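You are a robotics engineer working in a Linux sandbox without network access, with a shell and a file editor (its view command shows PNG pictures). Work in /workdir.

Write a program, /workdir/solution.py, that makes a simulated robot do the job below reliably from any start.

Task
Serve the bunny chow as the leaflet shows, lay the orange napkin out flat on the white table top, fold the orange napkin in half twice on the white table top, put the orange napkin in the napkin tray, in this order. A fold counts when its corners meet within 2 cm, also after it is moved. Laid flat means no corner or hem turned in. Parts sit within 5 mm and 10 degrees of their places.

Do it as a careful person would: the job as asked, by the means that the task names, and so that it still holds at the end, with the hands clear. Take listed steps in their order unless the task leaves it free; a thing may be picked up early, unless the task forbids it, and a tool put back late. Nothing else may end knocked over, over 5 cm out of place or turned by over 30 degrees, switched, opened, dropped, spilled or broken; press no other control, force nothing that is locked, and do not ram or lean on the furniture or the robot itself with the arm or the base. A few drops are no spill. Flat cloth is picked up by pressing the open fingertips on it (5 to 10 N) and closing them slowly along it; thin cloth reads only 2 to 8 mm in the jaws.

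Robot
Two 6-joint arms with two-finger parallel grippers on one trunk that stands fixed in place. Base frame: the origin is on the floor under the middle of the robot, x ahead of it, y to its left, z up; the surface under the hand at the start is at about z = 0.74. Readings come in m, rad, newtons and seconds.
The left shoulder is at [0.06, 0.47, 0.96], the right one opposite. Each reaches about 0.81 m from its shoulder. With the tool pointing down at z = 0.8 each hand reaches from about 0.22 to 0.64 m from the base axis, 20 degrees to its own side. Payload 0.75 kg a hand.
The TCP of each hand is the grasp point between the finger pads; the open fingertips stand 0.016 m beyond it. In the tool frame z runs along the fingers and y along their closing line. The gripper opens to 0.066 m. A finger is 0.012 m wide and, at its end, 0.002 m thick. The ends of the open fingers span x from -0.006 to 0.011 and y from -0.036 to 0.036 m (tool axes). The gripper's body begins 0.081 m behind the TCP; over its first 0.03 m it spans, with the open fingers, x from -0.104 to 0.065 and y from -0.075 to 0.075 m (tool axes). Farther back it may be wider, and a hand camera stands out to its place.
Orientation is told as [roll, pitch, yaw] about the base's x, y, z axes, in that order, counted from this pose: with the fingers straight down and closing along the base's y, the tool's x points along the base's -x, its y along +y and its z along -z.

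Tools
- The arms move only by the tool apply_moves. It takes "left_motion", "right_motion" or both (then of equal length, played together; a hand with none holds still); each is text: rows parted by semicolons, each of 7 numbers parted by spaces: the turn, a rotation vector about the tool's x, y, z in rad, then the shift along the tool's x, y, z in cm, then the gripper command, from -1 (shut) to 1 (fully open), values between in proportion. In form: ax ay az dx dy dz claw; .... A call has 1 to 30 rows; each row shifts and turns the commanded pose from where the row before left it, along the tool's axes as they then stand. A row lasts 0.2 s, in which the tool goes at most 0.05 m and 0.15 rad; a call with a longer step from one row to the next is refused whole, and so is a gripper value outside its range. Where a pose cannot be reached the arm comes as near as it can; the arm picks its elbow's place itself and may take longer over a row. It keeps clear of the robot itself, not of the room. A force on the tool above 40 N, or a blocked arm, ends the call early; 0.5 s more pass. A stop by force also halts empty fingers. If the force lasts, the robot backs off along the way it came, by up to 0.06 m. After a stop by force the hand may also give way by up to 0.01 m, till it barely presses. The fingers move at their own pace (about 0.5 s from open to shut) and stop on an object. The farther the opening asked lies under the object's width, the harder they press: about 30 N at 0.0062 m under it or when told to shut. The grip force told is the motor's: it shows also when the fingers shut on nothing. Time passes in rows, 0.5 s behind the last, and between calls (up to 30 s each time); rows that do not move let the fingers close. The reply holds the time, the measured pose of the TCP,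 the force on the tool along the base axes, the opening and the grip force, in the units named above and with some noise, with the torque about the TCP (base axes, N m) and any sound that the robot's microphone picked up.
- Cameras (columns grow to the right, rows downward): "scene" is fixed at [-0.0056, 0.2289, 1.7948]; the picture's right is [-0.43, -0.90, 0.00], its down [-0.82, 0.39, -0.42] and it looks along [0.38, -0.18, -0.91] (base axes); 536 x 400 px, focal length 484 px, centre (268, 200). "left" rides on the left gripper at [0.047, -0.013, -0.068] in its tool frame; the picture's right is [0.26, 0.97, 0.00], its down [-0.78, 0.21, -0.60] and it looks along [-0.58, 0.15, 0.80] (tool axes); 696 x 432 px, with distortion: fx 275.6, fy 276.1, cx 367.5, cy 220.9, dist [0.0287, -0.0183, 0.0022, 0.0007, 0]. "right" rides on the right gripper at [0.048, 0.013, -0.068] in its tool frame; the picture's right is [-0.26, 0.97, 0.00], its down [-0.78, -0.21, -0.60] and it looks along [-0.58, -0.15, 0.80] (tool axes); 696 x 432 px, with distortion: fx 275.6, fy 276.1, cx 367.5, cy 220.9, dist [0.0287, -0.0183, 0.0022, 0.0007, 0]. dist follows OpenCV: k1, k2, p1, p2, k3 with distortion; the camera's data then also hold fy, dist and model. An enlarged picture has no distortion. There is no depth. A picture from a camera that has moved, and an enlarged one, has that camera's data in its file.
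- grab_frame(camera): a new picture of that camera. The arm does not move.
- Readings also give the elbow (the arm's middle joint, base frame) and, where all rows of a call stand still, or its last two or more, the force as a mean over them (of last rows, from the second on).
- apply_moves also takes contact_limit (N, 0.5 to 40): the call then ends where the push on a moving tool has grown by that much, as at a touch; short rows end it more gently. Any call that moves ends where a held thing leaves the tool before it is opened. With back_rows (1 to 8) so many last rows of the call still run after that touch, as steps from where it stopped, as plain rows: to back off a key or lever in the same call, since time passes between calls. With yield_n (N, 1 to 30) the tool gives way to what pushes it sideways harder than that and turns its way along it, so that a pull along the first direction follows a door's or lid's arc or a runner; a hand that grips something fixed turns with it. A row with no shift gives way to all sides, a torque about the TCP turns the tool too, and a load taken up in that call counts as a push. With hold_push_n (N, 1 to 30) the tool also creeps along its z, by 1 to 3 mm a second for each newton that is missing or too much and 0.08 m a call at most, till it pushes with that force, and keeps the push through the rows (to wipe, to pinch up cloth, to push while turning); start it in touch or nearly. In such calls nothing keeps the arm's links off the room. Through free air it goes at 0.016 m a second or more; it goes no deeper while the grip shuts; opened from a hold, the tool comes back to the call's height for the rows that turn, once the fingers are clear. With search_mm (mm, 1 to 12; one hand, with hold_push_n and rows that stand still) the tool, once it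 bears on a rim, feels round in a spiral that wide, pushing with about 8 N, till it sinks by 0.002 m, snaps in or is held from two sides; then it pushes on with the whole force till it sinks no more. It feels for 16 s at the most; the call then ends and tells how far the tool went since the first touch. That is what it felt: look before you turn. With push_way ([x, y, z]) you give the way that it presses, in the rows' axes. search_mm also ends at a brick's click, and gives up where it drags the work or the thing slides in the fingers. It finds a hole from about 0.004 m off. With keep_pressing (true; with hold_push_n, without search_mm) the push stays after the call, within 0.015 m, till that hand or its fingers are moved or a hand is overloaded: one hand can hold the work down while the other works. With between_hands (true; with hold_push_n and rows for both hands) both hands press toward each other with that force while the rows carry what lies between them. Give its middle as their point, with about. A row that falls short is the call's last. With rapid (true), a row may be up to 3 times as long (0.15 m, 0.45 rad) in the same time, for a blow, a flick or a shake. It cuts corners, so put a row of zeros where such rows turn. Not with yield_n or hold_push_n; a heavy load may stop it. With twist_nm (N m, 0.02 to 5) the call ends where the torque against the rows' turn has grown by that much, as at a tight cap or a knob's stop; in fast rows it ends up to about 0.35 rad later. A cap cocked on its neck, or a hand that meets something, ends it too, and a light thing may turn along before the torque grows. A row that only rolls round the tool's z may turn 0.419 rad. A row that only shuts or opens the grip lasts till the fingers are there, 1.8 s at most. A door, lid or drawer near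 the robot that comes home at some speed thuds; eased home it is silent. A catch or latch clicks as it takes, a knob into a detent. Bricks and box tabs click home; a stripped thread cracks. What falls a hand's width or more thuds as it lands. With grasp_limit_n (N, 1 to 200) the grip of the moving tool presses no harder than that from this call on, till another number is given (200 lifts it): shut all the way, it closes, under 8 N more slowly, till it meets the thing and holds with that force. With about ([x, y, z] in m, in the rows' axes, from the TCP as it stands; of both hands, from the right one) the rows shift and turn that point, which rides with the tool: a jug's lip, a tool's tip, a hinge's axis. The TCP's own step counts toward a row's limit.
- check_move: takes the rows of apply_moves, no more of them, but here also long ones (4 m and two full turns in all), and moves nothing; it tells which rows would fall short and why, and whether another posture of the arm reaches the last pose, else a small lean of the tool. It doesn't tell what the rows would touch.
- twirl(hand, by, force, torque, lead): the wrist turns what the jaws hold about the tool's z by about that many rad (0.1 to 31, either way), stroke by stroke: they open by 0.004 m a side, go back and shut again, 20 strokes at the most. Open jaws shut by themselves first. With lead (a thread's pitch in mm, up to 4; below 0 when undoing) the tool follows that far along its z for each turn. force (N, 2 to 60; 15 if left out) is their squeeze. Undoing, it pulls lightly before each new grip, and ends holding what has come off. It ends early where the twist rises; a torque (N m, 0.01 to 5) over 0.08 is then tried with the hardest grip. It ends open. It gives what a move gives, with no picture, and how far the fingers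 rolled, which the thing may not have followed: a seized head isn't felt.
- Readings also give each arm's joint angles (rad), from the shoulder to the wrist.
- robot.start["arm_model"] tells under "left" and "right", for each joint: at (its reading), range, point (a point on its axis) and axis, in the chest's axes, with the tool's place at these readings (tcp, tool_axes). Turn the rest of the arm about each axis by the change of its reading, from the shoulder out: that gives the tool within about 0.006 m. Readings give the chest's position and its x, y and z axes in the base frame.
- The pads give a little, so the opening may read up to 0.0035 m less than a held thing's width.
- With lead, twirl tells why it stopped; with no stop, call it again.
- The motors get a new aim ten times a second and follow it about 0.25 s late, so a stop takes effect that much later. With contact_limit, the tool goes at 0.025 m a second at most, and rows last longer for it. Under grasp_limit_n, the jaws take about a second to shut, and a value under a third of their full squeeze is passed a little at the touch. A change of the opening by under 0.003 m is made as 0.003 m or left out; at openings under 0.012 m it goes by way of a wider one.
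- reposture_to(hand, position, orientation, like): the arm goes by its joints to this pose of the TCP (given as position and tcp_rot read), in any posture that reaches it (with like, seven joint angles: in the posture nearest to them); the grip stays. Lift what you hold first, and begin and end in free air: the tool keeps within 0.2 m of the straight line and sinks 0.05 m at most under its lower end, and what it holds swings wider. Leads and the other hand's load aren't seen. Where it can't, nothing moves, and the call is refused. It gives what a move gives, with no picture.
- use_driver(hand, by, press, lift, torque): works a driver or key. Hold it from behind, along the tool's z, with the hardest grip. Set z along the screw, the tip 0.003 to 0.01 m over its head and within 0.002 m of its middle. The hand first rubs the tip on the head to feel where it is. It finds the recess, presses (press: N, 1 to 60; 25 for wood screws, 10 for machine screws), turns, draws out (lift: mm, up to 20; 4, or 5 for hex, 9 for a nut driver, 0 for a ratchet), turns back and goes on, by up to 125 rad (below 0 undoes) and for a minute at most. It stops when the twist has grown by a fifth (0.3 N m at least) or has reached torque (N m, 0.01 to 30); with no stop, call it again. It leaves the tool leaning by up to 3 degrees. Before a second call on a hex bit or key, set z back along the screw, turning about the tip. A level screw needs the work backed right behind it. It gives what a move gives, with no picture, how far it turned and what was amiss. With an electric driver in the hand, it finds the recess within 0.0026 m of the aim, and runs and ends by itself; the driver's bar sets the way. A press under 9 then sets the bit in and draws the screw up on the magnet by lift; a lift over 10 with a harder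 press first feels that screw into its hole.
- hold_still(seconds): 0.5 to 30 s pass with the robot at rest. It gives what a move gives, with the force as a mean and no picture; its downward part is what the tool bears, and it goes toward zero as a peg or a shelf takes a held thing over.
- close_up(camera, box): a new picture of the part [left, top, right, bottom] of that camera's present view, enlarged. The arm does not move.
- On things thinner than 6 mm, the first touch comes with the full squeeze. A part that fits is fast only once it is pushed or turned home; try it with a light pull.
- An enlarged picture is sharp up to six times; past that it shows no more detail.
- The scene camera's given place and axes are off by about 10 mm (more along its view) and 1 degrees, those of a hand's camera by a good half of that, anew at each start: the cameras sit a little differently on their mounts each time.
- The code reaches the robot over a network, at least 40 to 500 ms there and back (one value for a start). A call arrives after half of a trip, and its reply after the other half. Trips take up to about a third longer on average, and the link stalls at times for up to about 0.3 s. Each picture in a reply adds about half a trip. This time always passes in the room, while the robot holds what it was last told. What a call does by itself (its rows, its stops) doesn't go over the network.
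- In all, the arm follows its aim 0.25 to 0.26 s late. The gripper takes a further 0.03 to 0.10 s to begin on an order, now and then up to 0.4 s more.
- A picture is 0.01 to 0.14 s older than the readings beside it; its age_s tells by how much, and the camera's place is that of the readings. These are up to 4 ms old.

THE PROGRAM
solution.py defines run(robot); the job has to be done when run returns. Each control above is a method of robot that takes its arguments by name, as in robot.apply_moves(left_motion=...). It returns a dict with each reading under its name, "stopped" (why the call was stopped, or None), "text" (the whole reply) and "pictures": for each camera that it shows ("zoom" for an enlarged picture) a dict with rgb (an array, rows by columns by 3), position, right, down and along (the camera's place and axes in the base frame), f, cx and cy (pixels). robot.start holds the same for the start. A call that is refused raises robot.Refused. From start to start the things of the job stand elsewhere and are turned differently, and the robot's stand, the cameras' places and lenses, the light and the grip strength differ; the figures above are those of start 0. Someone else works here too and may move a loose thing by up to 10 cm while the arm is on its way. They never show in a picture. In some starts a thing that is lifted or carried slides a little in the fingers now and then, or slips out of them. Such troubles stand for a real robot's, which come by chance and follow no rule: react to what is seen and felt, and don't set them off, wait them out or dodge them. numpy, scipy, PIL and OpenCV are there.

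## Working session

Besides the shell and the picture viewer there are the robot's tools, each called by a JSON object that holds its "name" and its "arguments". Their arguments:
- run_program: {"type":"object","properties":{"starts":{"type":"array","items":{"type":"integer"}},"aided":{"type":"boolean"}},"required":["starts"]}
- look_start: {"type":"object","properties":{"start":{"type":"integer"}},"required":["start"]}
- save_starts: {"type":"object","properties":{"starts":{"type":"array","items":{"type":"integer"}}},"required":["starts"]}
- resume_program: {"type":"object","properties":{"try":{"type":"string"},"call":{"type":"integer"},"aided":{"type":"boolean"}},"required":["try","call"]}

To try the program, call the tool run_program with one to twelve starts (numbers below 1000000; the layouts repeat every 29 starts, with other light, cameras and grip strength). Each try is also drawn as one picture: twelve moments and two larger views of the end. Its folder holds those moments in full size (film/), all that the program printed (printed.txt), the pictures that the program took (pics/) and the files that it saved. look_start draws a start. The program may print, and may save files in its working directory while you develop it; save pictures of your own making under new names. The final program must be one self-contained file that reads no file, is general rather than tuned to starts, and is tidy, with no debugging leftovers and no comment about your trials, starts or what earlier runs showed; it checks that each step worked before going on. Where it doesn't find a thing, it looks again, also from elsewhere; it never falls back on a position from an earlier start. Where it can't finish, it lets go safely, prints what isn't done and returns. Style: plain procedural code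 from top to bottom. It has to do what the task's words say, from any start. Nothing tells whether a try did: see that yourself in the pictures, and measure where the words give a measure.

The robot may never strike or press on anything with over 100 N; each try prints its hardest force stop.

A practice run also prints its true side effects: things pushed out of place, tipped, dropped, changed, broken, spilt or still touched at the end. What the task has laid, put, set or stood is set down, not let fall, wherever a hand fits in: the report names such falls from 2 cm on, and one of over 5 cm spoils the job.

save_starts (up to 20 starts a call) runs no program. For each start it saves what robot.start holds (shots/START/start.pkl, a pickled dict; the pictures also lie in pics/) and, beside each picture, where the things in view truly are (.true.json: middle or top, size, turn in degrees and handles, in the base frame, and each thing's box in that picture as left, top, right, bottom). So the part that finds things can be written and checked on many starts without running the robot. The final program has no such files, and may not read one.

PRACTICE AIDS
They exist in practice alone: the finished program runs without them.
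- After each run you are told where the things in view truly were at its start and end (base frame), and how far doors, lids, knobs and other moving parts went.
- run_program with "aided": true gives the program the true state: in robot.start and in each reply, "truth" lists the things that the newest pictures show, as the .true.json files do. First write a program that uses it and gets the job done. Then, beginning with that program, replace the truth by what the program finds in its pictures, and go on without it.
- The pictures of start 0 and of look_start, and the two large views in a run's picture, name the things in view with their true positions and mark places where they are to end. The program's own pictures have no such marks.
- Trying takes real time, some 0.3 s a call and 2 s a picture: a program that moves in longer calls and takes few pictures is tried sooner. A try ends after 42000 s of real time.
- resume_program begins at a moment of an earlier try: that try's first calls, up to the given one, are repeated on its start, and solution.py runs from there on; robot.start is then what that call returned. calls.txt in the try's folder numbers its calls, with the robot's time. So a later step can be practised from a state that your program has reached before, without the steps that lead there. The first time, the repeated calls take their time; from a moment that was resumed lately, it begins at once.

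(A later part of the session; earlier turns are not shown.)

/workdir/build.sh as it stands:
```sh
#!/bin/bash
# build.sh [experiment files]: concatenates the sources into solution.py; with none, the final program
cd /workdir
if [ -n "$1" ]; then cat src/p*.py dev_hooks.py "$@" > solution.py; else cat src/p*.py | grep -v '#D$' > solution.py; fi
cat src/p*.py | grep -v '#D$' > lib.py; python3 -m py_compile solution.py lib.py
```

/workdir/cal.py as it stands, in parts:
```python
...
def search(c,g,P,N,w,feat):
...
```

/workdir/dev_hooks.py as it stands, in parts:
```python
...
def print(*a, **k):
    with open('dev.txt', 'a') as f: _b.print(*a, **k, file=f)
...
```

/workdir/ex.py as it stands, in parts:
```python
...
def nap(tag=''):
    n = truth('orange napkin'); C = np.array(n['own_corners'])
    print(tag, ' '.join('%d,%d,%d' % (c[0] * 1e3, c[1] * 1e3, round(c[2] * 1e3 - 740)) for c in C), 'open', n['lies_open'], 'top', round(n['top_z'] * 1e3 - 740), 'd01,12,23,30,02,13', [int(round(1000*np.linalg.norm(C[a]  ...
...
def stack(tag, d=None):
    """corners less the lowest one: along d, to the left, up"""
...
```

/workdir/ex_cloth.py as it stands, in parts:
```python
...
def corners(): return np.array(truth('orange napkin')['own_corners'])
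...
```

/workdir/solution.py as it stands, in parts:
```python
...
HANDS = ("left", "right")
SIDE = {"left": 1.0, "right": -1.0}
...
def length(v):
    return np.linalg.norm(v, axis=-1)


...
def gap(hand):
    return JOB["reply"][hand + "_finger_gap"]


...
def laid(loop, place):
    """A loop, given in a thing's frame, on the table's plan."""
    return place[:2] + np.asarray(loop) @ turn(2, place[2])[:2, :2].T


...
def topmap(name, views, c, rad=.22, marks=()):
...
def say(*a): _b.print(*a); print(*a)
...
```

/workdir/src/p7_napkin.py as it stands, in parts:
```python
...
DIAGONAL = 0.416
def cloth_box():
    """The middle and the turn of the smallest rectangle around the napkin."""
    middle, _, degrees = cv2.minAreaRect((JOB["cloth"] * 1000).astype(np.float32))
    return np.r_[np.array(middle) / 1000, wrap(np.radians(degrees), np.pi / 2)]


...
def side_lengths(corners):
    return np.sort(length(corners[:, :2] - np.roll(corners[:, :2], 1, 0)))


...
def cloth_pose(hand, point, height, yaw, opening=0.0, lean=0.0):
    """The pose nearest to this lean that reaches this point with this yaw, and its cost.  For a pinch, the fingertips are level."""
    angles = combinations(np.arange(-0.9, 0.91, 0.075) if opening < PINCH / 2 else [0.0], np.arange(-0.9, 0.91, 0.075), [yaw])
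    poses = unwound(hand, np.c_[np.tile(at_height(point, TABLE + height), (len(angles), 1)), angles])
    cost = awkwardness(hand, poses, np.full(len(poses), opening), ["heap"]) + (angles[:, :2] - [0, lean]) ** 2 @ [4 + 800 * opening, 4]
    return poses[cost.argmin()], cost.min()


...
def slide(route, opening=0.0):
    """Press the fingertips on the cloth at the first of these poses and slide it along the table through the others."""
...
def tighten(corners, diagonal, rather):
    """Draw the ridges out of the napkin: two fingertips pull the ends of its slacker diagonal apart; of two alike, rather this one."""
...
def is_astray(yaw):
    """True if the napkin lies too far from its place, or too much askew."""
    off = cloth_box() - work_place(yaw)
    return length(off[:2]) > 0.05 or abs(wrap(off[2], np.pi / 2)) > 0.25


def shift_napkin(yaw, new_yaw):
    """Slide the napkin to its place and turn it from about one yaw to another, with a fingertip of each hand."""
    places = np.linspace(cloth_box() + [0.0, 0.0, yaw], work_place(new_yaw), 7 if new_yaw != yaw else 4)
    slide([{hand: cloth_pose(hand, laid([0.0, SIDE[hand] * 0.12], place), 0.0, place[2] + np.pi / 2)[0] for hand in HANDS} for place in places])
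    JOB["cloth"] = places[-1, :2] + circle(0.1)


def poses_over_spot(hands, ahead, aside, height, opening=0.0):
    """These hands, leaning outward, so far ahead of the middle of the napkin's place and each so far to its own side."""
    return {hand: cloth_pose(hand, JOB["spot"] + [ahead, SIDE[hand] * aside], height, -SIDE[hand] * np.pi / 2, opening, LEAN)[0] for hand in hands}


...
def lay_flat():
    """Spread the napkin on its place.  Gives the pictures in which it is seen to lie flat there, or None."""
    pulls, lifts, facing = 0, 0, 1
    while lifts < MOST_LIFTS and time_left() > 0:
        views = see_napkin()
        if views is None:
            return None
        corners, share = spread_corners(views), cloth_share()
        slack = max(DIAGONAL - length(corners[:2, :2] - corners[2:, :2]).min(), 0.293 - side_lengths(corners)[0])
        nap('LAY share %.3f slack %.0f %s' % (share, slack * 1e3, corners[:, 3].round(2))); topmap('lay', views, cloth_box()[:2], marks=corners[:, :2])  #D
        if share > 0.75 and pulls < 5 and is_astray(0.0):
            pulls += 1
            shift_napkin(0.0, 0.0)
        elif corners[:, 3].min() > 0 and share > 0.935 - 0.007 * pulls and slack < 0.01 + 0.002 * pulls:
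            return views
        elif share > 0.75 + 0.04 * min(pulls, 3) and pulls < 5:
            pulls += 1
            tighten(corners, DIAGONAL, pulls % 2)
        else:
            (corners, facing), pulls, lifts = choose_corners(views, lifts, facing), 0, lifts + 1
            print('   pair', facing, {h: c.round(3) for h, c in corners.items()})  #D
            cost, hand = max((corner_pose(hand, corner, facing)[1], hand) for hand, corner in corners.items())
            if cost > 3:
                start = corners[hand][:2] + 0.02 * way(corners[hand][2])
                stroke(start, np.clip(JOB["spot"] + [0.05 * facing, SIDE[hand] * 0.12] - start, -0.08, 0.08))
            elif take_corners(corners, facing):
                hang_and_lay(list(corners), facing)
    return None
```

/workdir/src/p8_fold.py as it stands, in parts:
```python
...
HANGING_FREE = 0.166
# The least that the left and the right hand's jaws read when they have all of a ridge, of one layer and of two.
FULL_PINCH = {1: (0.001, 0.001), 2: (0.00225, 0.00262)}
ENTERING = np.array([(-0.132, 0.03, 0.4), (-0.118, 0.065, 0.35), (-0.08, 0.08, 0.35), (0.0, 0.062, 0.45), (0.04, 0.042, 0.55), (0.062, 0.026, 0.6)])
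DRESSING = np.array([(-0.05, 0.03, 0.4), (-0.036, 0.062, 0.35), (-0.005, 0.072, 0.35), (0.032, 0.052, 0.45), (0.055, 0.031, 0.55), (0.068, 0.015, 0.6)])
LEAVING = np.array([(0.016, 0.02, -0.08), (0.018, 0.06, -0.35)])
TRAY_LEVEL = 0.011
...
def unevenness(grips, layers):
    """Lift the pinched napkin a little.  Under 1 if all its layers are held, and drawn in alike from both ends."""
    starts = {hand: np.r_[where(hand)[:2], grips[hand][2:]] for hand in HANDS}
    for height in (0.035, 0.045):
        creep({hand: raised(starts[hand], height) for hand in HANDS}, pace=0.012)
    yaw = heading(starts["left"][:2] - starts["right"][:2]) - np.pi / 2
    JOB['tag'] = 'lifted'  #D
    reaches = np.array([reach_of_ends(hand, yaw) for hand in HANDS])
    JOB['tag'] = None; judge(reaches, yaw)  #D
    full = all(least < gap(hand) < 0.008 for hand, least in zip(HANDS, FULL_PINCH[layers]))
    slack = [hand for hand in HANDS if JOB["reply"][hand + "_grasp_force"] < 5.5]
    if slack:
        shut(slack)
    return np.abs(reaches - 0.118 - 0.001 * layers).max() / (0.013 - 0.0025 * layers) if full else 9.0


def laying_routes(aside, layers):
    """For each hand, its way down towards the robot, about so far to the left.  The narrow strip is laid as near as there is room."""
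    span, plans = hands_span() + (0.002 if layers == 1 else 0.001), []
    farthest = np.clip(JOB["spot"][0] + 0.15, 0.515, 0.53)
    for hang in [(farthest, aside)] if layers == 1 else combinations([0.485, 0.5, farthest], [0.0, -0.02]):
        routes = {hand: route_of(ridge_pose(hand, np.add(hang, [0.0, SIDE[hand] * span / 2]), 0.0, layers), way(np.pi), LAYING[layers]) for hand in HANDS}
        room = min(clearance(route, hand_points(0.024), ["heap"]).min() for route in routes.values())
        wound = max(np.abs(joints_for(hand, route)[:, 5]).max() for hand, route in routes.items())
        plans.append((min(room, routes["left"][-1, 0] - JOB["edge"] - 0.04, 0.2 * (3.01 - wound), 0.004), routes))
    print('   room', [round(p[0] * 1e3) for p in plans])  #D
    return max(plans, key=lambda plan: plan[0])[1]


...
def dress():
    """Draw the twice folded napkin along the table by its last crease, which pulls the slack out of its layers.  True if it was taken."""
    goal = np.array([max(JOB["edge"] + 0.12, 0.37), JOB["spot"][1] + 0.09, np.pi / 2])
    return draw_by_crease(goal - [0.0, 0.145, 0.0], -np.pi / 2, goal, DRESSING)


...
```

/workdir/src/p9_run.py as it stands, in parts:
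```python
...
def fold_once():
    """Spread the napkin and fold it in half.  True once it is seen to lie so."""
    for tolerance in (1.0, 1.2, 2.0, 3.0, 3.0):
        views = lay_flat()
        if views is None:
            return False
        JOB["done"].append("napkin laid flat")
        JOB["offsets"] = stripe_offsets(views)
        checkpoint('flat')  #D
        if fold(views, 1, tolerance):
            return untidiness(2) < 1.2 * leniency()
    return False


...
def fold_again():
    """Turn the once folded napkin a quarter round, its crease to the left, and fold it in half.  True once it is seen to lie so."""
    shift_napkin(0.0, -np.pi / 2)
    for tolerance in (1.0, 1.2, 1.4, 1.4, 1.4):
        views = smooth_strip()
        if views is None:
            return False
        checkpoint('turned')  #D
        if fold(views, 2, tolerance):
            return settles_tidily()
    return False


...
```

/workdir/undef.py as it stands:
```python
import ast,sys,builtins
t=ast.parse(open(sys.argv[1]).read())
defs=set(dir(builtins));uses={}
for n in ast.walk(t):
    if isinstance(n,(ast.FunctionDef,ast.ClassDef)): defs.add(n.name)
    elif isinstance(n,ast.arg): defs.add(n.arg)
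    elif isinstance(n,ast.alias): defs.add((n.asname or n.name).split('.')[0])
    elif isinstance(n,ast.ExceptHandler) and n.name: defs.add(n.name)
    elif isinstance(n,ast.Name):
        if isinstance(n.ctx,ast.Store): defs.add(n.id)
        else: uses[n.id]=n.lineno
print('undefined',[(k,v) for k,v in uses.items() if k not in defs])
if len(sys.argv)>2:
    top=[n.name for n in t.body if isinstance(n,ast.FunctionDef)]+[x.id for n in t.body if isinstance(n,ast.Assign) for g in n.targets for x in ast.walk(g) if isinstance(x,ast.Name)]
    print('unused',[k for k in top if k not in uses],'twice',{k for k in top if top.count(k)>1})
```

View /workdir/v/a.png

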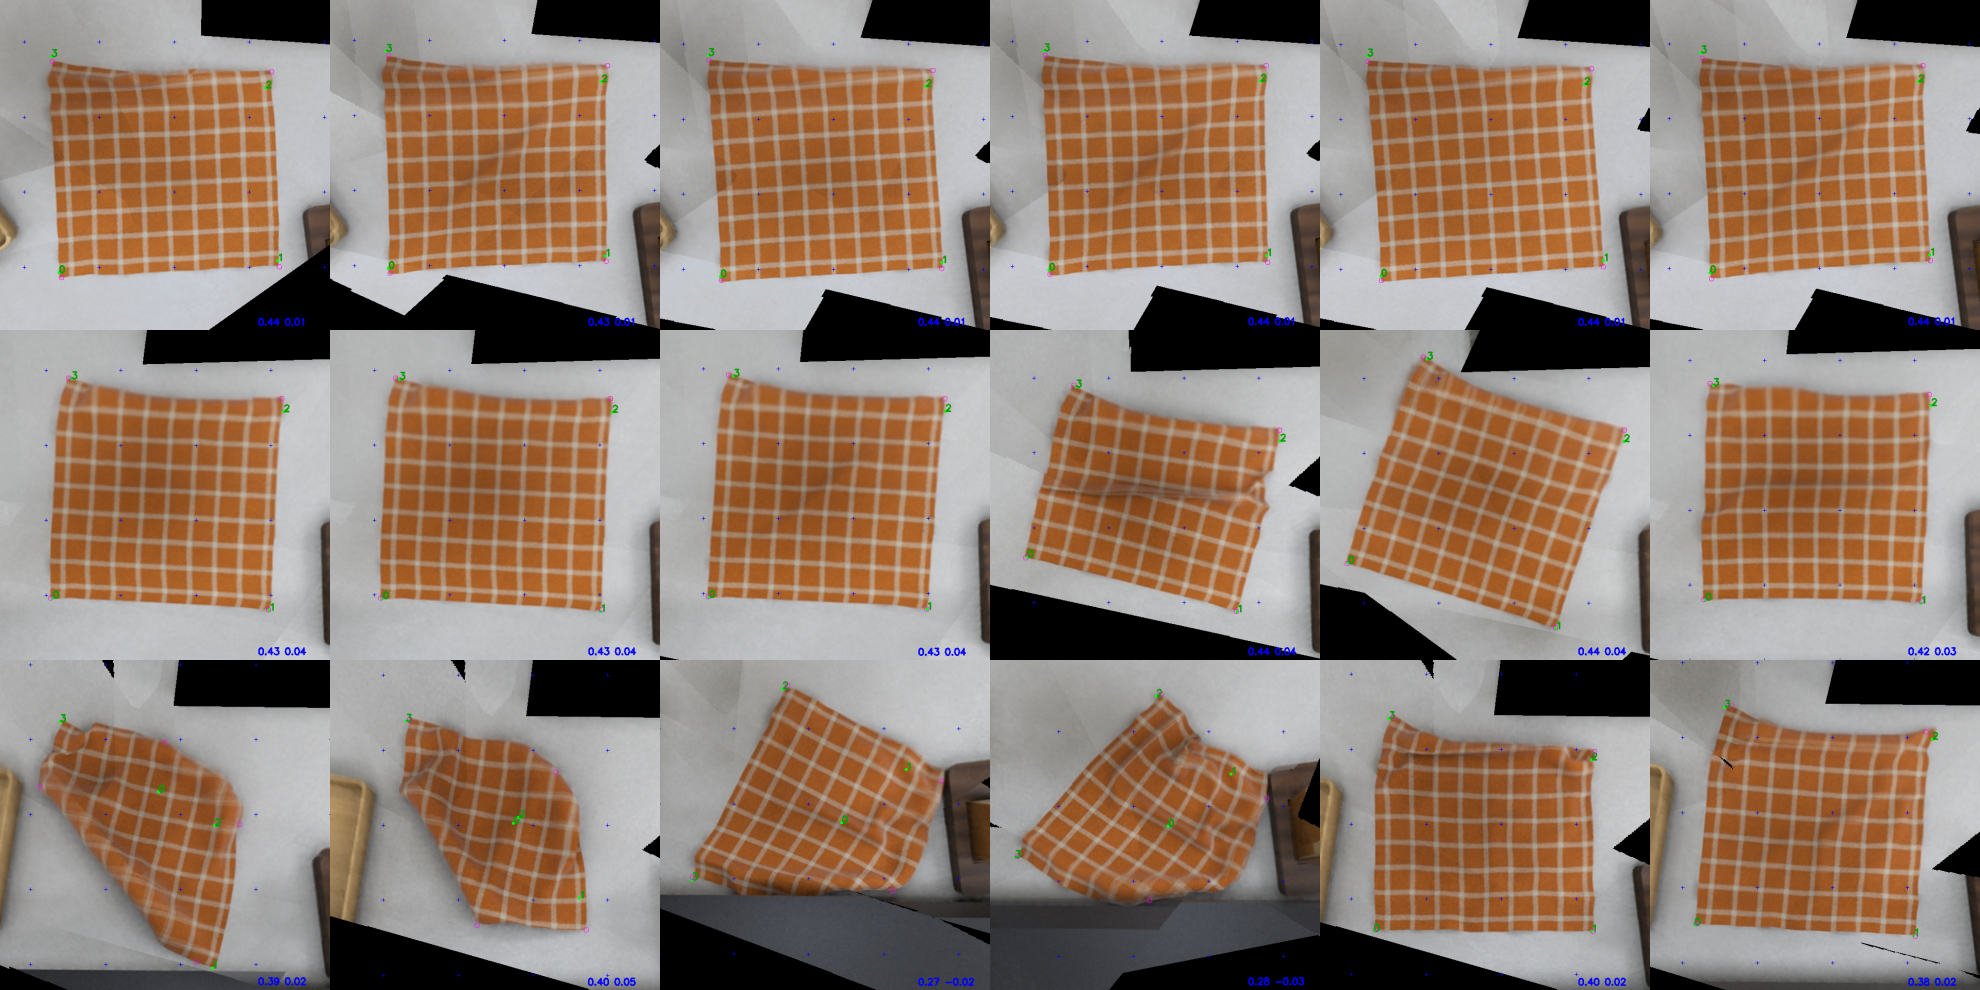

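```bash
cd /workdir; python3 - <<'E'
import glob,re,numpy as np
R=[]
for run in (190,191,192,193,194,195,196,197):
    for f in sorted(glob.glob('runs/%d_start*/dev.txt'%run)):
        L=open(f).read().split('\n')
        for i,l in enumerate(L):
            m=re.match(r'LAY share ([\d.]+) slack (-?\d+) \[(.*?)\].*open ([\d.]+) top (\d+).*\[(.*)\]',l)
            if m:
                d=list(map(int,m[6].split(',')));sc=min(map(float,m[3].split()))
                R.append((float(m[1]),int(m[2]),sc,min(d[:4]),float(m[4]),int(m[5]),'stripes' in L[i+1] or 'flat' in L[i+1],f[5:-8]))
A=[r for r in R if r[6]];print(len(R),len(A))
print('accepted, worst:');[print(r) for r in sorted(A,key=lambda r:r[3])[:14]]
print('accepted shares',np.percentile([r[0] for r in A],[0,5,10,25,50,90]),'slack',np.percentile([r[1] for r in A],[50,75,90,95,100]),'open',np.percentile([r[4] for r in A],[0,5,10,25,50]))
for lo,hi in((0,6),(7,8),(9,10),(11,12),(13,14),(15,18)):
    B=[r for r in R if lo<=r[1]<=hi and r[2]>0 and r[0]>.9];print(lo,hi,len(B),'bad',[(r[0],r[3]) for r in B if r[3]<280],'good min share',sorted(r[0] for r in B if r[3]>=280)[:5])
E
```

```text
1060 104
accepted, worst:
(0.937, 13, 0.54, 263, 0.97, 13, True, '197_start99')
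(0.921, 14, 0.67, 264, 0.94, 15, True, '197_start89')
(0.956, 16, 0.63, 265, 0.99, 12, True, '191_start109')
(0.916, 12, 0.77, 265, 0.94, 12, True, '197_start89')
(0.945, 15, 0.82, 266, 0.97, 13, True, '194_start98')
(0.945, 15, 0.79, 267, 0.98, 13, True, '194_start100')
(0.941, 12, 0.76, 267, 0.98, 14, True, '197_start115')
(0.915, 14, 0.57, 269, 0.94, 14, True, '197_start96')
(0.936, 13, 0.32, 271, 0.96, 12, True, '190_start96')
(0.967, 13, 0.55, 272, 1.0, 14, True, '190_start91')
(0.929, 17, 0.73, 273, 0.96, 14, True, '190_start115')
(0.955, 13, 0.32, 273, 0.98, 14, True, '190_start96')
(0.924, 17, 0.73, 274, 0.96, 13, True, '190_start115')
(0.924, 17, 0.69, 274, 0.95, 13, True, '190_start115')
accepted shares [0.915   0.92475 0.937   0.944   0.95    0.959  ] slack [ 7.    9.25 13.   14.85 17.  ] open [0.94   0.9515 0.96   0.97   0.98  ]
0 6 42 bad [] good min share [0.941, 0.943, 0.944, 0.944, 0.946]
7 8 23 bad [] good min share [0.937, 0.938, 0.941, 0.944, 0.944]
9 10 17 bad [(0.939, 274), (0.914, 266)] good min share [0.921, 0.933, 0.934, 0.937, 0.94]
11 12 20 bad [(0.952, 278), (0.941, 267), (0.92, 267), (0.916, 265)] good min share [0.916, 0.923, 0.928, 0.93, 0.934]
13 14 29 bad [(0.909, 278), (0.932, 279), (0.967, 272), (0.955, 273), (0.936, 271), (0.909, 276), (0.937, 279), (0.944, 265), (0.947, 275), (0.907, 266), (0.921, 264), (0.937, 266), (0.915, 269), (0.937, 263)] good min share [0.922, 0.923, 0.926, 0.928, 0.931]
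15 18 43 bad [(0.903, 266), (0.922, 274), (0.929, 273), (0.93, 274), (0.92, 275), (0.924, 274), (0.924, 274), (0.93, 265), (0.927, 279), (0.904, 273), (0.932, 279), (0.915, 265), (0.944, 263), (0.948, 263), (0.956, 265), (0.918, 276), (0.921, 279), (0.916, 279), (0.942, 276), (0.924, 263), (0.95, 272), (0.945, 267), (0.954, 265), (0.945, 266), (0.923, 269), (0.935, 279), (0.926, 277), (0.926, 279), (0.92, 274), (0.922, 261), (0.912, 264), (0.913, 266), (0.902, 262)] good min share [0.901, 0.922, 0.926, 0.928, 0.928]
```

```bash
cd /workdir; python3 - <<'E'
def sub(p,a,b):
    s=open(p).read();assert s.count(a)==1,(p,a,s.count(a));open(p,'w').write(s.replace(a,b))
def between(p,a,b,new):
    s=open(p).read();i=s.index(a);j=s.index(b,i) if b else len(s);open(p,'w').write(s[:i]+new+s[j:])
p='src/p7_napkin.py'
sub(p,'''def poses_over_spot(''','''def unroll(facing):
    """Slide the spread napkin away from its far (1) or near (-1) hem: what is turned under there clings to the table and rolls out."""
    places = cloth_box() - np.outer([0.06, 0.09, 0.12], [facing, 0.0, 0.0])
    slide([{hand: cloth_pose(hand, laid([0.0, SIDE[hand] * 0.11], place), 0.0, np.pi / 2)[0] for hand in HANDS} for place in places])
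    print('   unroll', facing)  #D


def poses_over_spot(''')
between(p,'''        slack = max(DIAGONAL''','''        else:
            (corners, facing)''','''        slack, shortest = DIAGONAL - length(corners[:2, :2] - corners[2:, :2]).min(), side_lengths(corners)[0]
        turned_in = corners[:, 3].min() == 0 or shortest < 0.2855
        nap('LAY share %.3f slack %.0f side %.0f %s' % (share, slack * 1e3, shortest * 1e3, corners[:, 3].round(2))); topmap('lay', views, cloth_box()[:2], marks=corners[:, :2])  #D
        if share > 0.75 and pulls < 6 and is_astray(0.0):
            pulls += 1
            shift_napkin(0.0, 0.0)
        elif not turned_in and share > 0.935 - 0.004 * pulls and slack < 0.01 + 0.002 * pulls:
            return views
        elif turned_in and share > 0.83 and pulls == 2:
            pulls += 1
            unroll(facing)
        elif share > min(0.75 + 0.03 * pulls, 0.88) and pulls < 6:
            pulls += 1
            tighten(corners, DIAGONAL, pulls % 2)
''')
sub(p,'return length(off[:2]) > 0.05 or','return length(off[:2]) > (0.05 if yaw else 0.07) or')
p='src/p8_fold.py'
sub(p,'JOB["spot"][1] + 0.09, np.pi / 2','JOB["spot"][1] + 0.06, np.pi / 2')
sub(p,'goal - [0.0, 0.145, 0.0]','goal - [0.0, 0.12, 0.0]')
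between(p,'DRESSING =','LEAVING =','DRESSING = np.array([(-0.054, 0.03, 0.4), (-0.06, 0.1, 0.3), (-0.01, 0.095, 0.35), (0.027, 0.064, 0.45), (0.053, 0.035, 0.55), (0.068, 0.015, 0.6)])\n')
between(p,'# The least that the left','ENTERING =','')
between(p,'''    full = all(least''','def laying_routes(','''    # A hand that has missed the inner layer holds little, and that layer still lies far out.
    missed = any(gap(hand) < 0.00262 and reach.sum() > 0.2475 for hand, reach in zip(HANDS, reaches)) and layers == 2
    if missed or max(map(gap, HANDS)) > 0.008:
        return 9.0
    return max(np.abs(reaches - 0.119).max() / (0.012 - 0.0015 * layers), np.abs(np.diff(reaches)).max() / (0.013 / layers))


''')
p='src/p9_run.py'
sub(p,'(1.0, 1.2, 1.4, 1.4, 1.4)','(1.0, 1.0, 1.15, 1.3, 1.5, 1.7)')
sub(p,'(1.0, 1.2, 2.0, 3.0, 3.0)','(1.0, 1.2, 1.5, 2.0, 2.0)')
E
grep -h "LIFTED 1" runs/19[3-7]_start*/dev.txt | sed 's/ h \[.*//' | awk '{print}' | python3 -c "
import sys,re,numpy as np
o=[]
for l in sys.stdin:
    r=np.array(eval(re.search(r'seen (\[\[.*?\]\])',l)[1]));o.append((int(np.abs(r-119).max()),int(np.abs(np.diff(r)).max())))
print(sorted(o)[::-1])"
cat > e83.py <<'E'
_srv=serve
def serve(name):
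    r=_srv(name)
    if not r: say('SERVE FAILED',name)
    return r or name=='spoon'
_ease=ease_down
def ease_down(routes):
    _ease(routes);stack('   laid %s'%[round(gap(h)*1e4) for h in HANDS])
_dress=dress
def dress():
    r=_dress();print('DRESS',r);return r
TIME_ALLOWED=1250.
E
./build.sh ex.py e70.py e83.py && python3 undef.py solution.py; grep -n "FULL_PINCH" src/*.py
```

```text
[(18, 16), (15, 12), (14, 14), (8, 8), (8, 8), (8, 5), (8, 3), (7, 6), (7, 6), (7, 5), (7, 5), (7, 5), (7, 4), (7, 3), (7, 3), (6, 5), (6, 3), (6, 3), (6, 3), (6, 3), (6, 3), (6, 2), (6, 2), (6, 1), (6, 1), (6, 1), (5, 6), (5, 6), (5, 5), (5, 5), (5, 4), (5, 4), (5, 3), (5, 3), (5, 3), (5, 3), (5, 3), (5, 3), (5, 3), (5, 2), (5, 2), (4, 7), (4, 6), (4, 6), (4, 5), (4, 5), (4, 4), (4, 4), (4, 4), (4, 4), (4, 2), (4, 2), (4, 0), (3, 5), (3, 3), (3, 2), (3, 1), (3, 1), (2, 1)]
undefined []
```

```bash
cd /workdir; python3 - <<'E'
def sub(p,a,b):
    s=open(p).read();assert s.count(a)==1,(p,a,s.count(a));open(p,'w').write(s.replace(a,b))
def between(p,a,b,new):
    s=open(p).read();i=s.index(a);j=s.index(b,i) if b else len(s);open(p,'w').write(s[:i]+new+s[j:])
p='src/p7_napkin.py'
sub(p,'(0.05 if yaw else 0.07)','0.05')
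between(p,'def unroll(','def poses_over_spot(','''def unroll(facing):
    """Slide the spread napkin away from its far (1) or near (-1) hem, and back: what is turned under there clings to the table and rolls out."""
    for aheads in ([-0.06, -0.09, -0.12], [0.02, 0.042, 0.064]):
        places = cloth_box() + np.outer(aheads, [facing, 0.0, 0.0])
        slide([{hand: cloth_pose(hand, laid([0.0, SIDE[hand] * 0.11], place), 0.0, np.pi / 2)[0] for hand in HANDS} for place in places])
        nap('   unroll %d' % facing)  #D


''')
E
./build.sh ex.py e70.py e83.py && python3 undef.py solution.py
```

```text
undefined []
```

{"name": "run_program", "arguments": {"starts": [93,94,95,97,102,103,104,105,106,107,112,113], "aided": true}}

```text
start 93: the program ran to its end; ended at 1467 s after 805 calls; force stops 0; side effects: none; picture: runs/198_start93/film.png
truly, at the start (base frame, m): serving board middle [0.414, -0.07, 0.748], turned 92.0 degrees; curry-filled loaf middle [0.53, -0.282, 0.77], turned -60.0 degrees; bread plug middle [0.368, -0.308, 0.752], turned -123.0 degrees; sambal spoon middle [0.584, 0.024, 0.746], turned -19.0 degrees; carrot sambal dish middle [0.627, -0.193, 0.756], turned 152.0 degrees; chutney dish middle [0.568, -0.091, 0.756], turned -96.0 degrees; raita dish middle [0.609, -0.384, 0.756], turned -33.0 degrees; orange napkin middle [0.559, 0.23, 0.759], its own corners [[0.536, 0.256, 0.74], [0.564, 0.155, 0.746], [0.599, 0.095, 0.741], [0.62, 0.304, 0.741]], 29% lying open; white table top top [0.606, 0.09, 0.74], turned -90.0 degrees; tray top [0.493, 0.513, 0.745], turned -94.0 degrees; napkin tray middle [0.493, 0.513, 0.754], turned -94.0 degrees
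truly, at the end (base frame, m): serving board middle [0.419, -0.071, 0.748], turned 92.0 degrees; curry-filled loaf middle [0.422, -0.133, 0.779], turned -88.0 degrees; bread plug middle [0.42, -0.133, 0.812], turned -88.0 degrees; sambal spoon middle [0.473, -0.031, 0.755], turned 92.0 degrees; carrot sambal dish middle [0.369, -0.06, 0.765], turned 32.0 degrees; chutney dish middle [0.366, 0.004, 0.765], turned -5.0 degrees; raita dish middle [0.42, -0.027, 0.765], turned 15.0 degrees; orange napkin middle [0.487, 0.511, 0.747], its own corners [[0.413, 0.446, 0.747], [0.414, 0.445, 0.746], [0.413, 0.449, 0.746], [0.413, 0.447, 0.749]], 26% lying open; white table top top [0.606, 0.09, 0.74], turned -90.0 degrees; tray top [0.493, 0.514, 0.745], turned -94.0 degrees; napkin tray middle [0.493, 0.514, 0.754], turned -94.0 degrees

start 94: the program ran to its end; ended at 1237 s after 749 calls; force stops 0; side effects: none; picture: runs/198_start94/film.png
truly, at the start (base frame, m): serving board middle [0.313, -0.077, 0.748], turned -88.0 degrees; curry-filled loaf middle [0.487, -0.305, 0.77], turned 133.0 degrees; bread plug middle [0.468, -0.171, 0.752], turned 114.0 degrees; sambal spoon middle [0.52, 0.07, 0.746], turned -166.0 degrees; carrot sambal dish middle [0.25, -0.242, 0.756], turned 104.0 degrees; chutney dish middle [0.539, -0.024, 0.756], turned 35.0 degrees; raita dish middle [0.341, -0.259, 0.756], turned -174.0 degrees; orange napkin middle [0.385, 0.293, 0.76], its own corners [[0.371, 0.318, 0.741], [0.307, 0.247, 0.74], [0.361, 0.182, 0.741], [0.507, 0.354, 0.741]], 33% lying open; white table top top [0.506, 0.14, 0.74], turned -90.0 degrees; tray top [0.343, 0.558, 0.745], turned -71.0 degrees
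truly, at the end (base frame, m): serving board middle [0.316, -0.076, 0.748], turned -87.0 degrees; curry-filled loaf middle [0.312, -0.013, 0.779], turned -87.0 degrees; bread plug middle [0.312, -0.013, 0.812], turned -87.0 degrees; sambal spoon middle [0.263, -0.118, 0.755], turned -86.0 degrees; carrot sambal dish middle [0.366, -0.085, 0.765], turned 62.0 degrees; chutney dish middle [0.368, -0.149, 0.765], turned 100.0 degrees; raita dish middle [0.314, -0.121, 0.765], turned -129.0 degrees; orange napkin middle [0.339, 0.549, 0.747], its own corners [[0.301, 0.458, 0.748], [0.299, 0.458, 0.747], [0.297, 0.46, 0.746], [0.302, 0.464, 0.749]], 27% lying open; white table top top [0.506, 0.14, 0.74], turned -90.0 degrees; tray top [0.343, 0.558, 0.745], turned -71.0 degrees; napkin tray middle [0.343, 0.558, 0.754], turned -71.0 degrees

start 95: the program ran to its end; ended at 1419 s after 846 calls; force stops 0; side effects: none; picture: runs/198_start95/film.png
truly, at the start (base frame, m): serving board middle [0.293, -0.067, 0.748], turned -87.0 degrees; curry-filled loaf middle [0.48, -0.174, 0.77], turned 85.0 degrees; bread plug middle [0.311, -0.301, 0.752], turned -95.0 degrees; sambal spoon middle [0.503, -0.043, 0.746], turned 108.0 degrees; carrot sambal dish middle [0.516, -0.353, 0.756], turned -104.0 degrees; chutney dish middle [0.562, -0.154, 0.756], turned 70.0 degrees; raita dish middle [0.31, -0.38, 0.756], turned 47.0 degrees; orange napkin middle [0.455, 0.181, 0.76], its own corners [[0.439, 0.205, 0.74], [0.402, 0.144, 0.758], [0.46, 0.046, 0.741], [0.534, 0.232, 0.742]], 27% lying open; white table top top [0.506, 0.04, 0.74], turned -90.0 degrees; tray top [0.357, 0.433, 0.745], turned -79.0 degrees; napkin tray middle [0.357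, 0.433, 0.754], turned -79.0 degrees
truly, at the end (base frame, m): serving board middle [0.301, -0.064, 0.748], turned -88.0 degrees; curry-filled loaf middle [0.298, -0.001, 0.779], turned -88.0 degrees; bread plug middle [0.299, -0.001, 0.812], turned 91.0 degrees; sambal spoon middle [0.245, -0.109, 0.755], turned -88.0 degrees; carrot sambal dish middle [0.351, -0.075, 0.765], turned -162.0 degrees; chutney dish middle [0.353, -0.138, 0.765], turned -19.0 degrees; raita dish middle [0.298, -0.108, 0.765], turned 63.0 degrees; orange napkin middle [0.449, 0.052, 0.747], its own corners [[0.544, -0.129, 0.741], [0.355, 0.056, 0.741], [0.317, 0.197, 0.743], [0.599, 0.157, 0.741]], 73% lying open; white table top top [0.506, 0.04, 0.74], turned -90.0 degrees; tray top [0.357, 0.433, 0.745], turned -79.0 degrees; napkin tray middle [0.357, 0.433, 0.754], turned -79.0 degrees

start 97: the program ran to its end; ended at 1369 s after 759 calls; force stops 0; side effects: none; picture: runs/198_start97/film.png
truly, at the start (base frame, m): serving board middle [0.356, -0.125, 0.748], turned -90.0 degrees; curry-filled loaf middle [0.563, -0.216, 0.77], turned -137.0 degrees; bread plug middle [0.518, 0.036, 0.752], turned -1.0 degrees; sambal spoon middle [0.586, -0.042, 0.746], turned 81.0 degrees; carrot sambal dish middle [0.31, -0.29, 0.756], turned 14.0 degrees; chutney dish middle [0.358, -0.397, 0.756], turned -140.0 degrees; raita dish middle [0.531, -0.35, 0.756], turned 39.0 degrees; orange napkin middle [0.47, 0.251, 0.757], its own corners [[0.455, 0.267, 0.741], [0.415, 0.215, 0.755], [0.449, 0.127, 0.741], [0.553, 0.3, 0.74]], 30% lying open; white table top top [0.556, 0.09, 0.74], turned -90.0 degrees; tray top [0.493, 0.509, 0.745], turned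 -93.0 degrees
truly, at the end (base frame, m): serving board middle [0.356, -0.123, 0.748], turned -93.0 degrees; curry-filled loaf middle [0.36, -0.058, 0.779], turned 87.0 degrees; bread plug middle [0.362, -0.059, 0.812], turned 87.0 degrees; sambal spoon middle [0.299, -0.161, 0.755], turned -93.0 degrees; carrot sambal dish middle [0.404, -0.137, 0.765], turned -79.0 degrees; chutney dish middle [0.401, -0.201, 0.765], turned 125.0 degrees; raita dish middle [0.349, -0.167, 0.765], turned 20.0 degrees; orange napkin middle [0.388, 0.054, 0.745], its own corners [[0.239, 0.176, 0.741], [0.249, -0.01, 0.742], [0.488, -0.098, 0.741], [0.526, 0.175, 0.749]], 71% lying open; white table top top [0.556, 0.09, 0.74], turned -90.0 degrees; tray top [0.493, 0.509, 0.745], turned -93.0 degrees; napkin tray middle [0.493, 0.509, 0.754], turned -93.0 degrees

start 102: the program ran to its end; ended at 1255 s after 811 calls; force stops 0; side effects: none; picture: runs/198_start102/film.png
truly, at the start (base frame, m): serving board middle [0.242, -0.133, 0.748], turned -95.0 degrees; curry-filled loaf middle [0.384, -0.33, 0.77], turned 20.0 degrees; bread plug middle [0.472, -0.054, 0.752], turned 124.0 degrees; sambal spoon middle [0.484, -0.127, 0.746], turned -9.0 degrees; carrot sambal dish middle [0.313, 0.066, 0.756], turned -69.0 degrees; raita dish middle [0.248, -0.334, 0.756], turned -85.0 degrees; orange napkin middle [0.367, 0.181, 0.759], its own corners [[0.347, 0.209, 0.74], [0.293, 0.14, 0.757], [0.372, 0.046, 0.741], [0.456, 0.261, 0.741]], 32% lying open; white table top top [0.456, 0.09, 0.74], turned -90.0 degrees; tray top [0.355, 0.514, 0.745], turned -108.0 degrees; napkin tray middle [0.355, 0.514, 0.754], turned -108.0 degrees; leaflet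 middle [0.669, -0.076, 0.873], turned -89.0 degrees
truly, at the end (base frame, m): serving board middle [0.293, -0.13, 0.748], turned -96.0 degrees; curry-filled loaf middle [0.299, -0.067, 0.779], turned -96.0 degrees; bread plug middle [0.3, -0.068, 0.812], turned -96.0 degrees; sambal spoon middle [0.232, -0.167, 0.755], turned -96.0 degrees; carrot sambal dish middle [0.341, -0.147, 0.765], turned -106.0 degrees; chutney dish middle [0.334, -0.21, 0.765], turned -142.0 degrees; raita dish middle [0.285, -0.174, 0.765], turned -77.0 degrees; orange napkin middle [0.349, 0.509, 0.748], its own corners [[0.256, 0.475, 0.746], [0.266, 0.458, 0.748], [0.268, 0.464, 0.746], [0.259, 0.473, 0.752]], 27% lying open; white table top top [0.456, 0.09, 0.74], turned -90.0 degrees; tray top [0.355, 0.514, 0.745], turned -108.0 degrees; napkin tray middle [0.355, 0.514, 0.754], turned -108.0 degrees

start 103: the program ran to its end; ended at 1408 s after 743 calls; force stops 0; side effects: none; picture: runs/198_start103/film.png
truly, at the start (base frame, m): serving board middle [0.306, -0.004, 0.748], turned -95.0 degrees; curry-filled loaf middle [0.479, -0.139, 0.77], turned -100.0 degrees; bread plug middle [0.512, -0.319, 0.752], turned 84.0 degrees; sambal spoon middle [0.482, 0.077, 0.746], turned -4.0 degrees; carrot sambal dish middle [0.502, -0.044, 0.756], turned -60.0 degrees; chutney dish middle [0.465, -0.227, 0.756], turned -73.0 degrees; raita dish middle [0.368, -0.362, 0.756], turned -10.0 degrees; orange napkin middle [0.424, 0.262, 0.755], its own corners [[0.404, 0.288, 0.741], [0.349, 0.258, 0.758], [0.358, 0.135, 0.741], [0.538, 0.26, 0.741]], 38% lying open; white table top top [0.506, 0.14, 0.74], turned -90.0 degrees; tray top [0.321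, 0.474, 0.745], turned -82.0 degrees; napkin tray middle [0.321, 0.474, 0.754], turned -82.0 degrees; leaflet middle [0.691, -0.014, 0.873], turned -82.0 degrees
truly, at the end (base frame, m): serving board middle [0.325, -0.002, 0.748], turned -97.0 degrees; curry-filled loaf middle [0.333, 0.06, 0.779], turned 83.0 degrees; bread plug middle [0.335, 0.06, 0.812], turned -97.0 degrees; sambal spoon middle [0.263, -0.03, 0.758], turned -96.0 degrees; carrot sambal dish middle [0.372, -0.021, 0.765], turned -38.0 degrees; chutney dish middle [0.364, -0.084, 0.765], turned -173.0 degrees; raita dish middle [0.315, -0.046, 0.765], turned -3.0 degrees; orange napkin middle [0.444, 0.117, 0.746], its own corners [[0.35, 0.284, 0.741], [0.324, 0.112, 0.741], [0.475, -0.073, 0.742], [0.566, 0.166, 0.741]], 63% lying open; white table top top [0.506, 0.14, 0.74], turned -90.0 degrees; tray top [0.321, 0.474, 0.745], turned -82.0 degrees; napkin tray middle [0.321, 0.474, 0.754], turned -82.0 degrees

start 104: the program ran to its end; ended at 1145 s after 682 calls; force stops 0; side effects: none; picture: runs/198_start104/film.png
truly, at the start (base frame, m): serving board middle [0.361, -0.017, 0.748], turned 90.0 degrees; curry-filled loaf middle [0.445, -0.208, 0.77], turned 52.0 degrees; bread plug middle [0.318, -0.29, 0.752], turned -1.0 degrees; sambal spoon middle [0.532, -0.007, 0.746], turned 149.0 degrees; carrot sambal dish middle [0.295, -0.205, 0.756], turned 80.0 degrees; chutney dish middle [0.512, -0.327, 0.756], turned -153.0 degrees; raita dish middle [0.363, -0.391, 0.756], turned -60.0 degrees; orange napkin middle [0.511, 0.235, 0.759], its own corners [[0.482, 0.253, 0.741], [0.525, 0.139, 0.752], [0.536, 0.112, 0.741], [0.575, 0.315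, 0.741]], 28% lying open; white table top top [0.556, 0.09, 0.74], turned -90.0 degrees; tray top [0.432, 0.474, 0.745], turned -102.0 degrees; leaflet middle [0.734, -0.087, 0.873], turned -95.0 degrees
truly, at the end (base frame, m): serving board middle [0.364, -0.017, 0.748], turned 89.0 degrees; curry-filled loaf middle [0.361, -0.079, 0.783], turned 89.0 degrees; bread plug middle [0.369, -0.414, 0.752], turned 1.0 degrees; sambal spoon middle [0.422, 0.021, 0.755], turned 89.0 degrees; carrot sambal dish middle [0.314, -0.005, 0.765], turned -117.0 degrees; chutney dish middle [0.316, 0.059, 0.765], turned -167.0 degrees; raita dish middle [0.368, 0.027, 0.765], turned 13.0 degrees; orange napkin middle [0.425, 0.464, 0.748], its own corners [[0.348, 0.405, 0.748], [0.341, 0.408, 0.746], [0.343, 0.412, 0.746], [0.348, 0.406, 0.749]], 26% lying open; white table top top [0.556, 0.09, 0.74], turned -90.0 degrees; tray top [0.432, 0.474, 0.745], turned -102.0 degrees; napkin tray middle [0.432, 0.474, 0.754], turned -102.0 degrees

start 105: the program ran to its end; ended at 879 s after 557 calls; force stops 0; side effects: none; picture: runs/198_start105/film.png
truly, at the start (base frame, m): serving board middle [0.306, -0.125, 0.748], turned -90.0 degrees; curry-filled loaf middle [0.442, -0.175, 0.77], turned 12.0 degrees; bread plug middle [0.345, -0.348, 0.752], turned 112.0 degrees; sambal spoon middle [0.429, 0.043, 0.746], turned 166.0 degrees; carrot sambal dish middle [0.554, -0.131, 0.756], turned 107.0 degrees; chutney dish middle [0.519, -0.326, 0.756], turned -150.0 degrees; raita dish middle [0.436, -0.08, 0.756], turned -36.0 degrees; orange napkin middle [0.399, 0.205, 0.76], its own corners [[0.387, 0.225, 0.741], [0.353, 0.15, 0.753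], [0.387, 0.083, 0.744], [0.484, 0.277, 0.741]], 28% lying open; white table top top [0.506, 0.09, 0.74], turned -90.0 degrees; tray top [0.313, 0.453, 0.745], turned -93.0 degrees; napkin tray middle [0.313, 0.453, 0.754], turned -93.0 degrees; leaflet middle [0.717, -0.097, 0.873], turned -91.0 degrees
truly, at the end (base frame, m): serving board middle [0.309, -0.122, 0.748], turned -93.0 degrees; curry-filled loaf middle [0.311, -0.059, 0.779], turned -93.0 degrees; bread plug middle [0.311, -0.059, 0.812], turned -93.0 degrees; sambal spoon middle [0.251, -0.16, 0.755], turned -93.0 degrees; carrot sambal dish middle [0.357, -0.136, 0.765], turned 15.0 degrees; chutney dish middle [0.355, -0.201, 0.765], turned 162.0 degrees; raita dish middle [0.302, -0.166, 0.765], turned -24.0 degrees; orange napkin middle [0.305, 0.445, 0.747], its own corners [[0.236, 0.375, 0.748], [0.231, 0.378, 0.746], [0.231, 0.383, 0.746], [0.235, 0.382, 0.749]], 27% lying open; white table top top [0.506, 0.09, 0.74], turned -90.0 degrees; tray top [0.313, 0.453, 0.745], turned -93.0 degrees; napkin tray middle [0.313, 0.453, 0.754], turned -93.0 degrees

start 106: the program ran to its end; ended at 1407 s after 738 calls; force stops 0; side effects: none; picture: runs/198_start106/film.png
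truly, at the start (base frame, m): serving board middle [0.352, -0.203, 0.748], turned -100.0 degrees; curry-filled loaf middle [0.49, -0.406, 0.77], turned 177.0 degrees; bread plug middle [0.516, 0.005, 0.752], turned -99.0 degrees; sambal spoon middle [0.571, -0.149, 0.746], turned -145.0 degrees; carrot sambal dish middle [0.534, -0.28, 0.756], turned -168.0 degrees; chutney dish middle [0.592, -0.427, 0.756], turned 164.0 degrees; raita dish middle [0.342, -0.377, 0.756], turned 4.0 degrees; orange napkin middle [0.45, 0.182, 0.761], its own corners [[0.433, 0.206, 0.74], [0.396, 0.166, 0.756], [0.453, 0.049, 0.741], [0.541, 0.247, 0.742]], 29% lying open; white table top top [0.556, 0.04, 0.74], turned -90.0 degrees; tray top [0.45, 0.402, 0.745], turned -80.0 degrees; napkin tray middle [0.45, 0.402, 0.754], turned -80.0 degrees; leaflet middle [0.753, -0.145, 0.873], turned -93.0 degrees
truly, at the end (base frame, m): serving board middle [0.363, -0.205, 0.748], turned -106.0 degrees; curry-filled loaf middle [0.382, -0.143, 0.779], turned 74.0 degrees; bread plug middle [0.384, -0.143, 0.812], turned 74.0 degrees; sambal spoon middle [0.3, -0.227, 0.755], turned -104.0 degrees; carrot sambal dish middle [0.407, -0.23, 0.765], turned 86.0 degrees; chutney dish middle [0.39, -0.292, 0.765], turned 59.0 degrees; raita dish middle [0.348, -0.247, 0.765], turned -58.0 degrees; orange napkin middle [0.446, 0.4, 0.748], its own corners [[0.386, 0.316, 0.748], [0.415, 0.303, 0.746], [0.386, 0.33, 0.746], [0.38, 0.332, 0.75]], 29% lying open; white table top top [0.556, 0.04, 0.74], turned -90.0 degrees; tray top [0.449, 0.404, 0.745], turned -79.0 degrees; napkin tray middle [0.449, 0.404, 0.754], turned -79.0 degrees

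start 107: the program ran to its end; ended at 1064 s after 699 calls; force stops 0; side effects: none; picture: runs/198_start107/film.png
truly, at the start (base frame, m): serving board middle [0.346, -0.206, 0.748], turned -93.0 degrees; curry-filled loaf middle [0.407, -0.476, 0.77], turned -152.0 degrees; bread plug middle [0.511, -0.2, 0.752], turned -160.0 degrees; sambal spoon middle [0.499, -0.035, 0.746], turned 99.0 degrees; carrot sambal dish middle [0.504, -0.295, 0.756], turned 165.0 degrees; chutney dish middle [0.453, -0.382, 0.756], turned -164.0 degrees; raita dish middle [0.263, -0.397, 0.756], turned 18.0 degrees; orange napkin middle [0.448, 0.127, 0.756], its own corners [[0.415, 0.139, 0.74], [0.391, 0.061, 0.769], [0.494, 0.002, 0.754], [0.508, 0.198, 0.742]], 31% lying open; tray top [0.461, 0.447, 0.745], turned -60.0 degrees; napkin tray middle [0.461, 0.447, 0.754], turned -60.0 degrees
truly, at the end (base frame, m): serving board middle [0.348, -0.205, 0.748], turned -93.0 degrees; curry-filled loaf middle [0.351, -0.142, 0.779], turned 87.0 degrees; bread plug middle [0.353, -0.142, 0.812], turned 88.0 degrees; sambal spoon middle [0.289, -0.242, 0.755], turned -93.0 degrees; carrot sambal dish middle [0.396, -0.22, 0.765], turned 72.0 degrees; chutney dish middle [0.393, -0.283, 0.765], turned 103.0 degrees; raita dish middle [0.341, -0.249, 0.765], turned 0.0 degrees; orange napkin middle [0.461, 0.443, 0.748], its own corners [[0.436, 0.348, 0.748], [0.434, 0.346, 0.746], [0.43, 0.349, 0.746], [0.438, 0.36, 0.757]], 27% lying open; white table top top [0.506, 0.04, 0.74], turned -90.0 degrees; tray top [0.461, 0.447, 0.745], turned -60.0 degrees; napkin tray middle [0.461, 0.447, 0.754], turned -60.0 degrees

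start 112: the program ran to its end; ended at 1777 s after 1099 calls; force stops 0; side effects: none; picture: runs/198_start112/film.png
truly, at the start (base frame, m): serving board middle [0.289, -0.176, 0.748], turned -89.0 degrees; curry-filled loaf middle [0.386, -0.354, 0.77], turned 110.0 degrees; bread plug middle [0.429, -0.174, 0.752], turned 156.0 degrees; sambal spoon middle [0.498, -0.069, 0.746], turned 153.0 degrees; carrot sambal dish middle [0.519, -0.353, 0.756], turned 6.0 degrees; chutney dish middle [0.279, -0.461, 0.756], turned 32.0 degrees; raita dish middle [0.317, -0.02, 0.756], turned 10.0 degrees; orange napkin middle [0.382, 0.151, 0.762], its own corners [[0.359, 0.17, 0.74], [0.339, 0.112, 0.751], [0.432, 0.032, 0.741], [0.43, 0.231, 0.741]], 26% lying open; white table top top [0.506, 0.04, 0.74], turned -90.0 degrees; tray top [0.403, 0.452, 0.745], turned -67.0 degrees; napkin tray middle [0.403, 0.452, 0.754], turned -67.0 degrees; leaflet middle [0.704, -0.14, 0.873], turned -85.0 degrees
truly, at the end (base frame, m): serving board middle [0.288, -0.174, 0.748], turned -90.0 degrees; curry-filled loaf middle [0.287, -0.111, 0.779], turned 90.0 degrees; bread plug middle [0.289, -0.11, 0.812], turned 90.0 degrees; sambal spoon middle [0.231, -0.212, 0.755], turned -90.0 degrees; carrot sambal dish middle [0.339, -0.185, 0.765], turned -85.0 degrees; chutney dish middle [0.338, -0.25, 0.765], turned -57.0 degrees; raita dish middle [0.284, -0.218, 0.765], turned -46.0 degrees; orange napkin middle [0.401, 0.445, 0.748], its own corners [[0.371, 0.352, 0.753], [0.375, 0.35, 0.746], [0.349, 0.36, 0.75], [0.364, 0.358, 0.757]], 28% lying open; tray top [0.403, 0.452, 0.745], turned -67.0 degrees; napkin tray middle [0.403,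 0.452, 0.754], turned -67.0 degrees

start 113: the program ran to its end; ended at 1394 s after 809 calls; force stops 0; side effects: none; picture: runs/198_start113/film.png
truly, at the start (base frame, m): serving board middle [0.307, -0.17, 0.748], turned -96.0 degrees; curry-filled loaf middle [0.467, -0.093, 0.77], turned -87.0 degrees; bread plug middle [0.486, -0.264, 0.752], turned 175.0 degrees; sambal spoon middle [0.449, -0.476, 0.746], turned -169.0 degrees; carrot sambal dish middle [0.462, -0.183, 0.756], turned 118.0 degrees; chutney dish middle [0.464, 0.005, 0.756], turned 66.0 degrees; raita dish middle [0.339, -0.413, 0.756], turned -180.0 degrees; orange napkin middle [0.384, 0.179, 0.761], its own corners [[0.356, 0.202, 0.741], [0.325, 0.152, 0.766], [0.407, 0.047, 0.742], [0.441, 0.266, 0.748]], 31% lying open; white table top top [0.506, 0.04, 0.74], turned -90.0 degrees; tray top [0.311, 0.446, 0.745], turned -88.0 degrees; napkin tray middle [0.311, 0.446, 0.754], turned -88.0 degrees; leaflet middle [0.713, -0.164, 0.873], turned -92.0 degrees
truly, at the end (base frame, m): serving board middle [0.312, -0.167, 0.748], turned -96.0 degrees; curry-filled loaf middle [0.32, -0.104, 0.779], turned 84.0 degrees; bread plug middle [0.321, -0.104, 0.812], turned -96.0 degrees; sambal spoon middle [0.251, -0.201, 0.755], turned -96.0 degrees; carrot sambal dish middle [0.36, -0.185, 0.765], turned 97.0 degrees; chutney dish middle [0.354, -0.247, 0.765], turned -32.0 degrees; raita dish middle [0.303, -0.211, 0.765], turned -156.0 degrees; orange napkin middle [0.302, 0.441, 0.748], its own corners [[0.238, 0.366, 0.748], [0.236, 0.366, 0.747], [0.236, 0.371, 0.746], [0.241, 0.369, 0.754]], 26% lying open; white table top top [0.506, 0.04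, 0.74], turned -90.0 degrees; tray top [0.311, 0.446, 0.745], turned -88.0 degrees; napkin tray middle [0.311, 0.446, 0.754], turned -88.0 degrees
```

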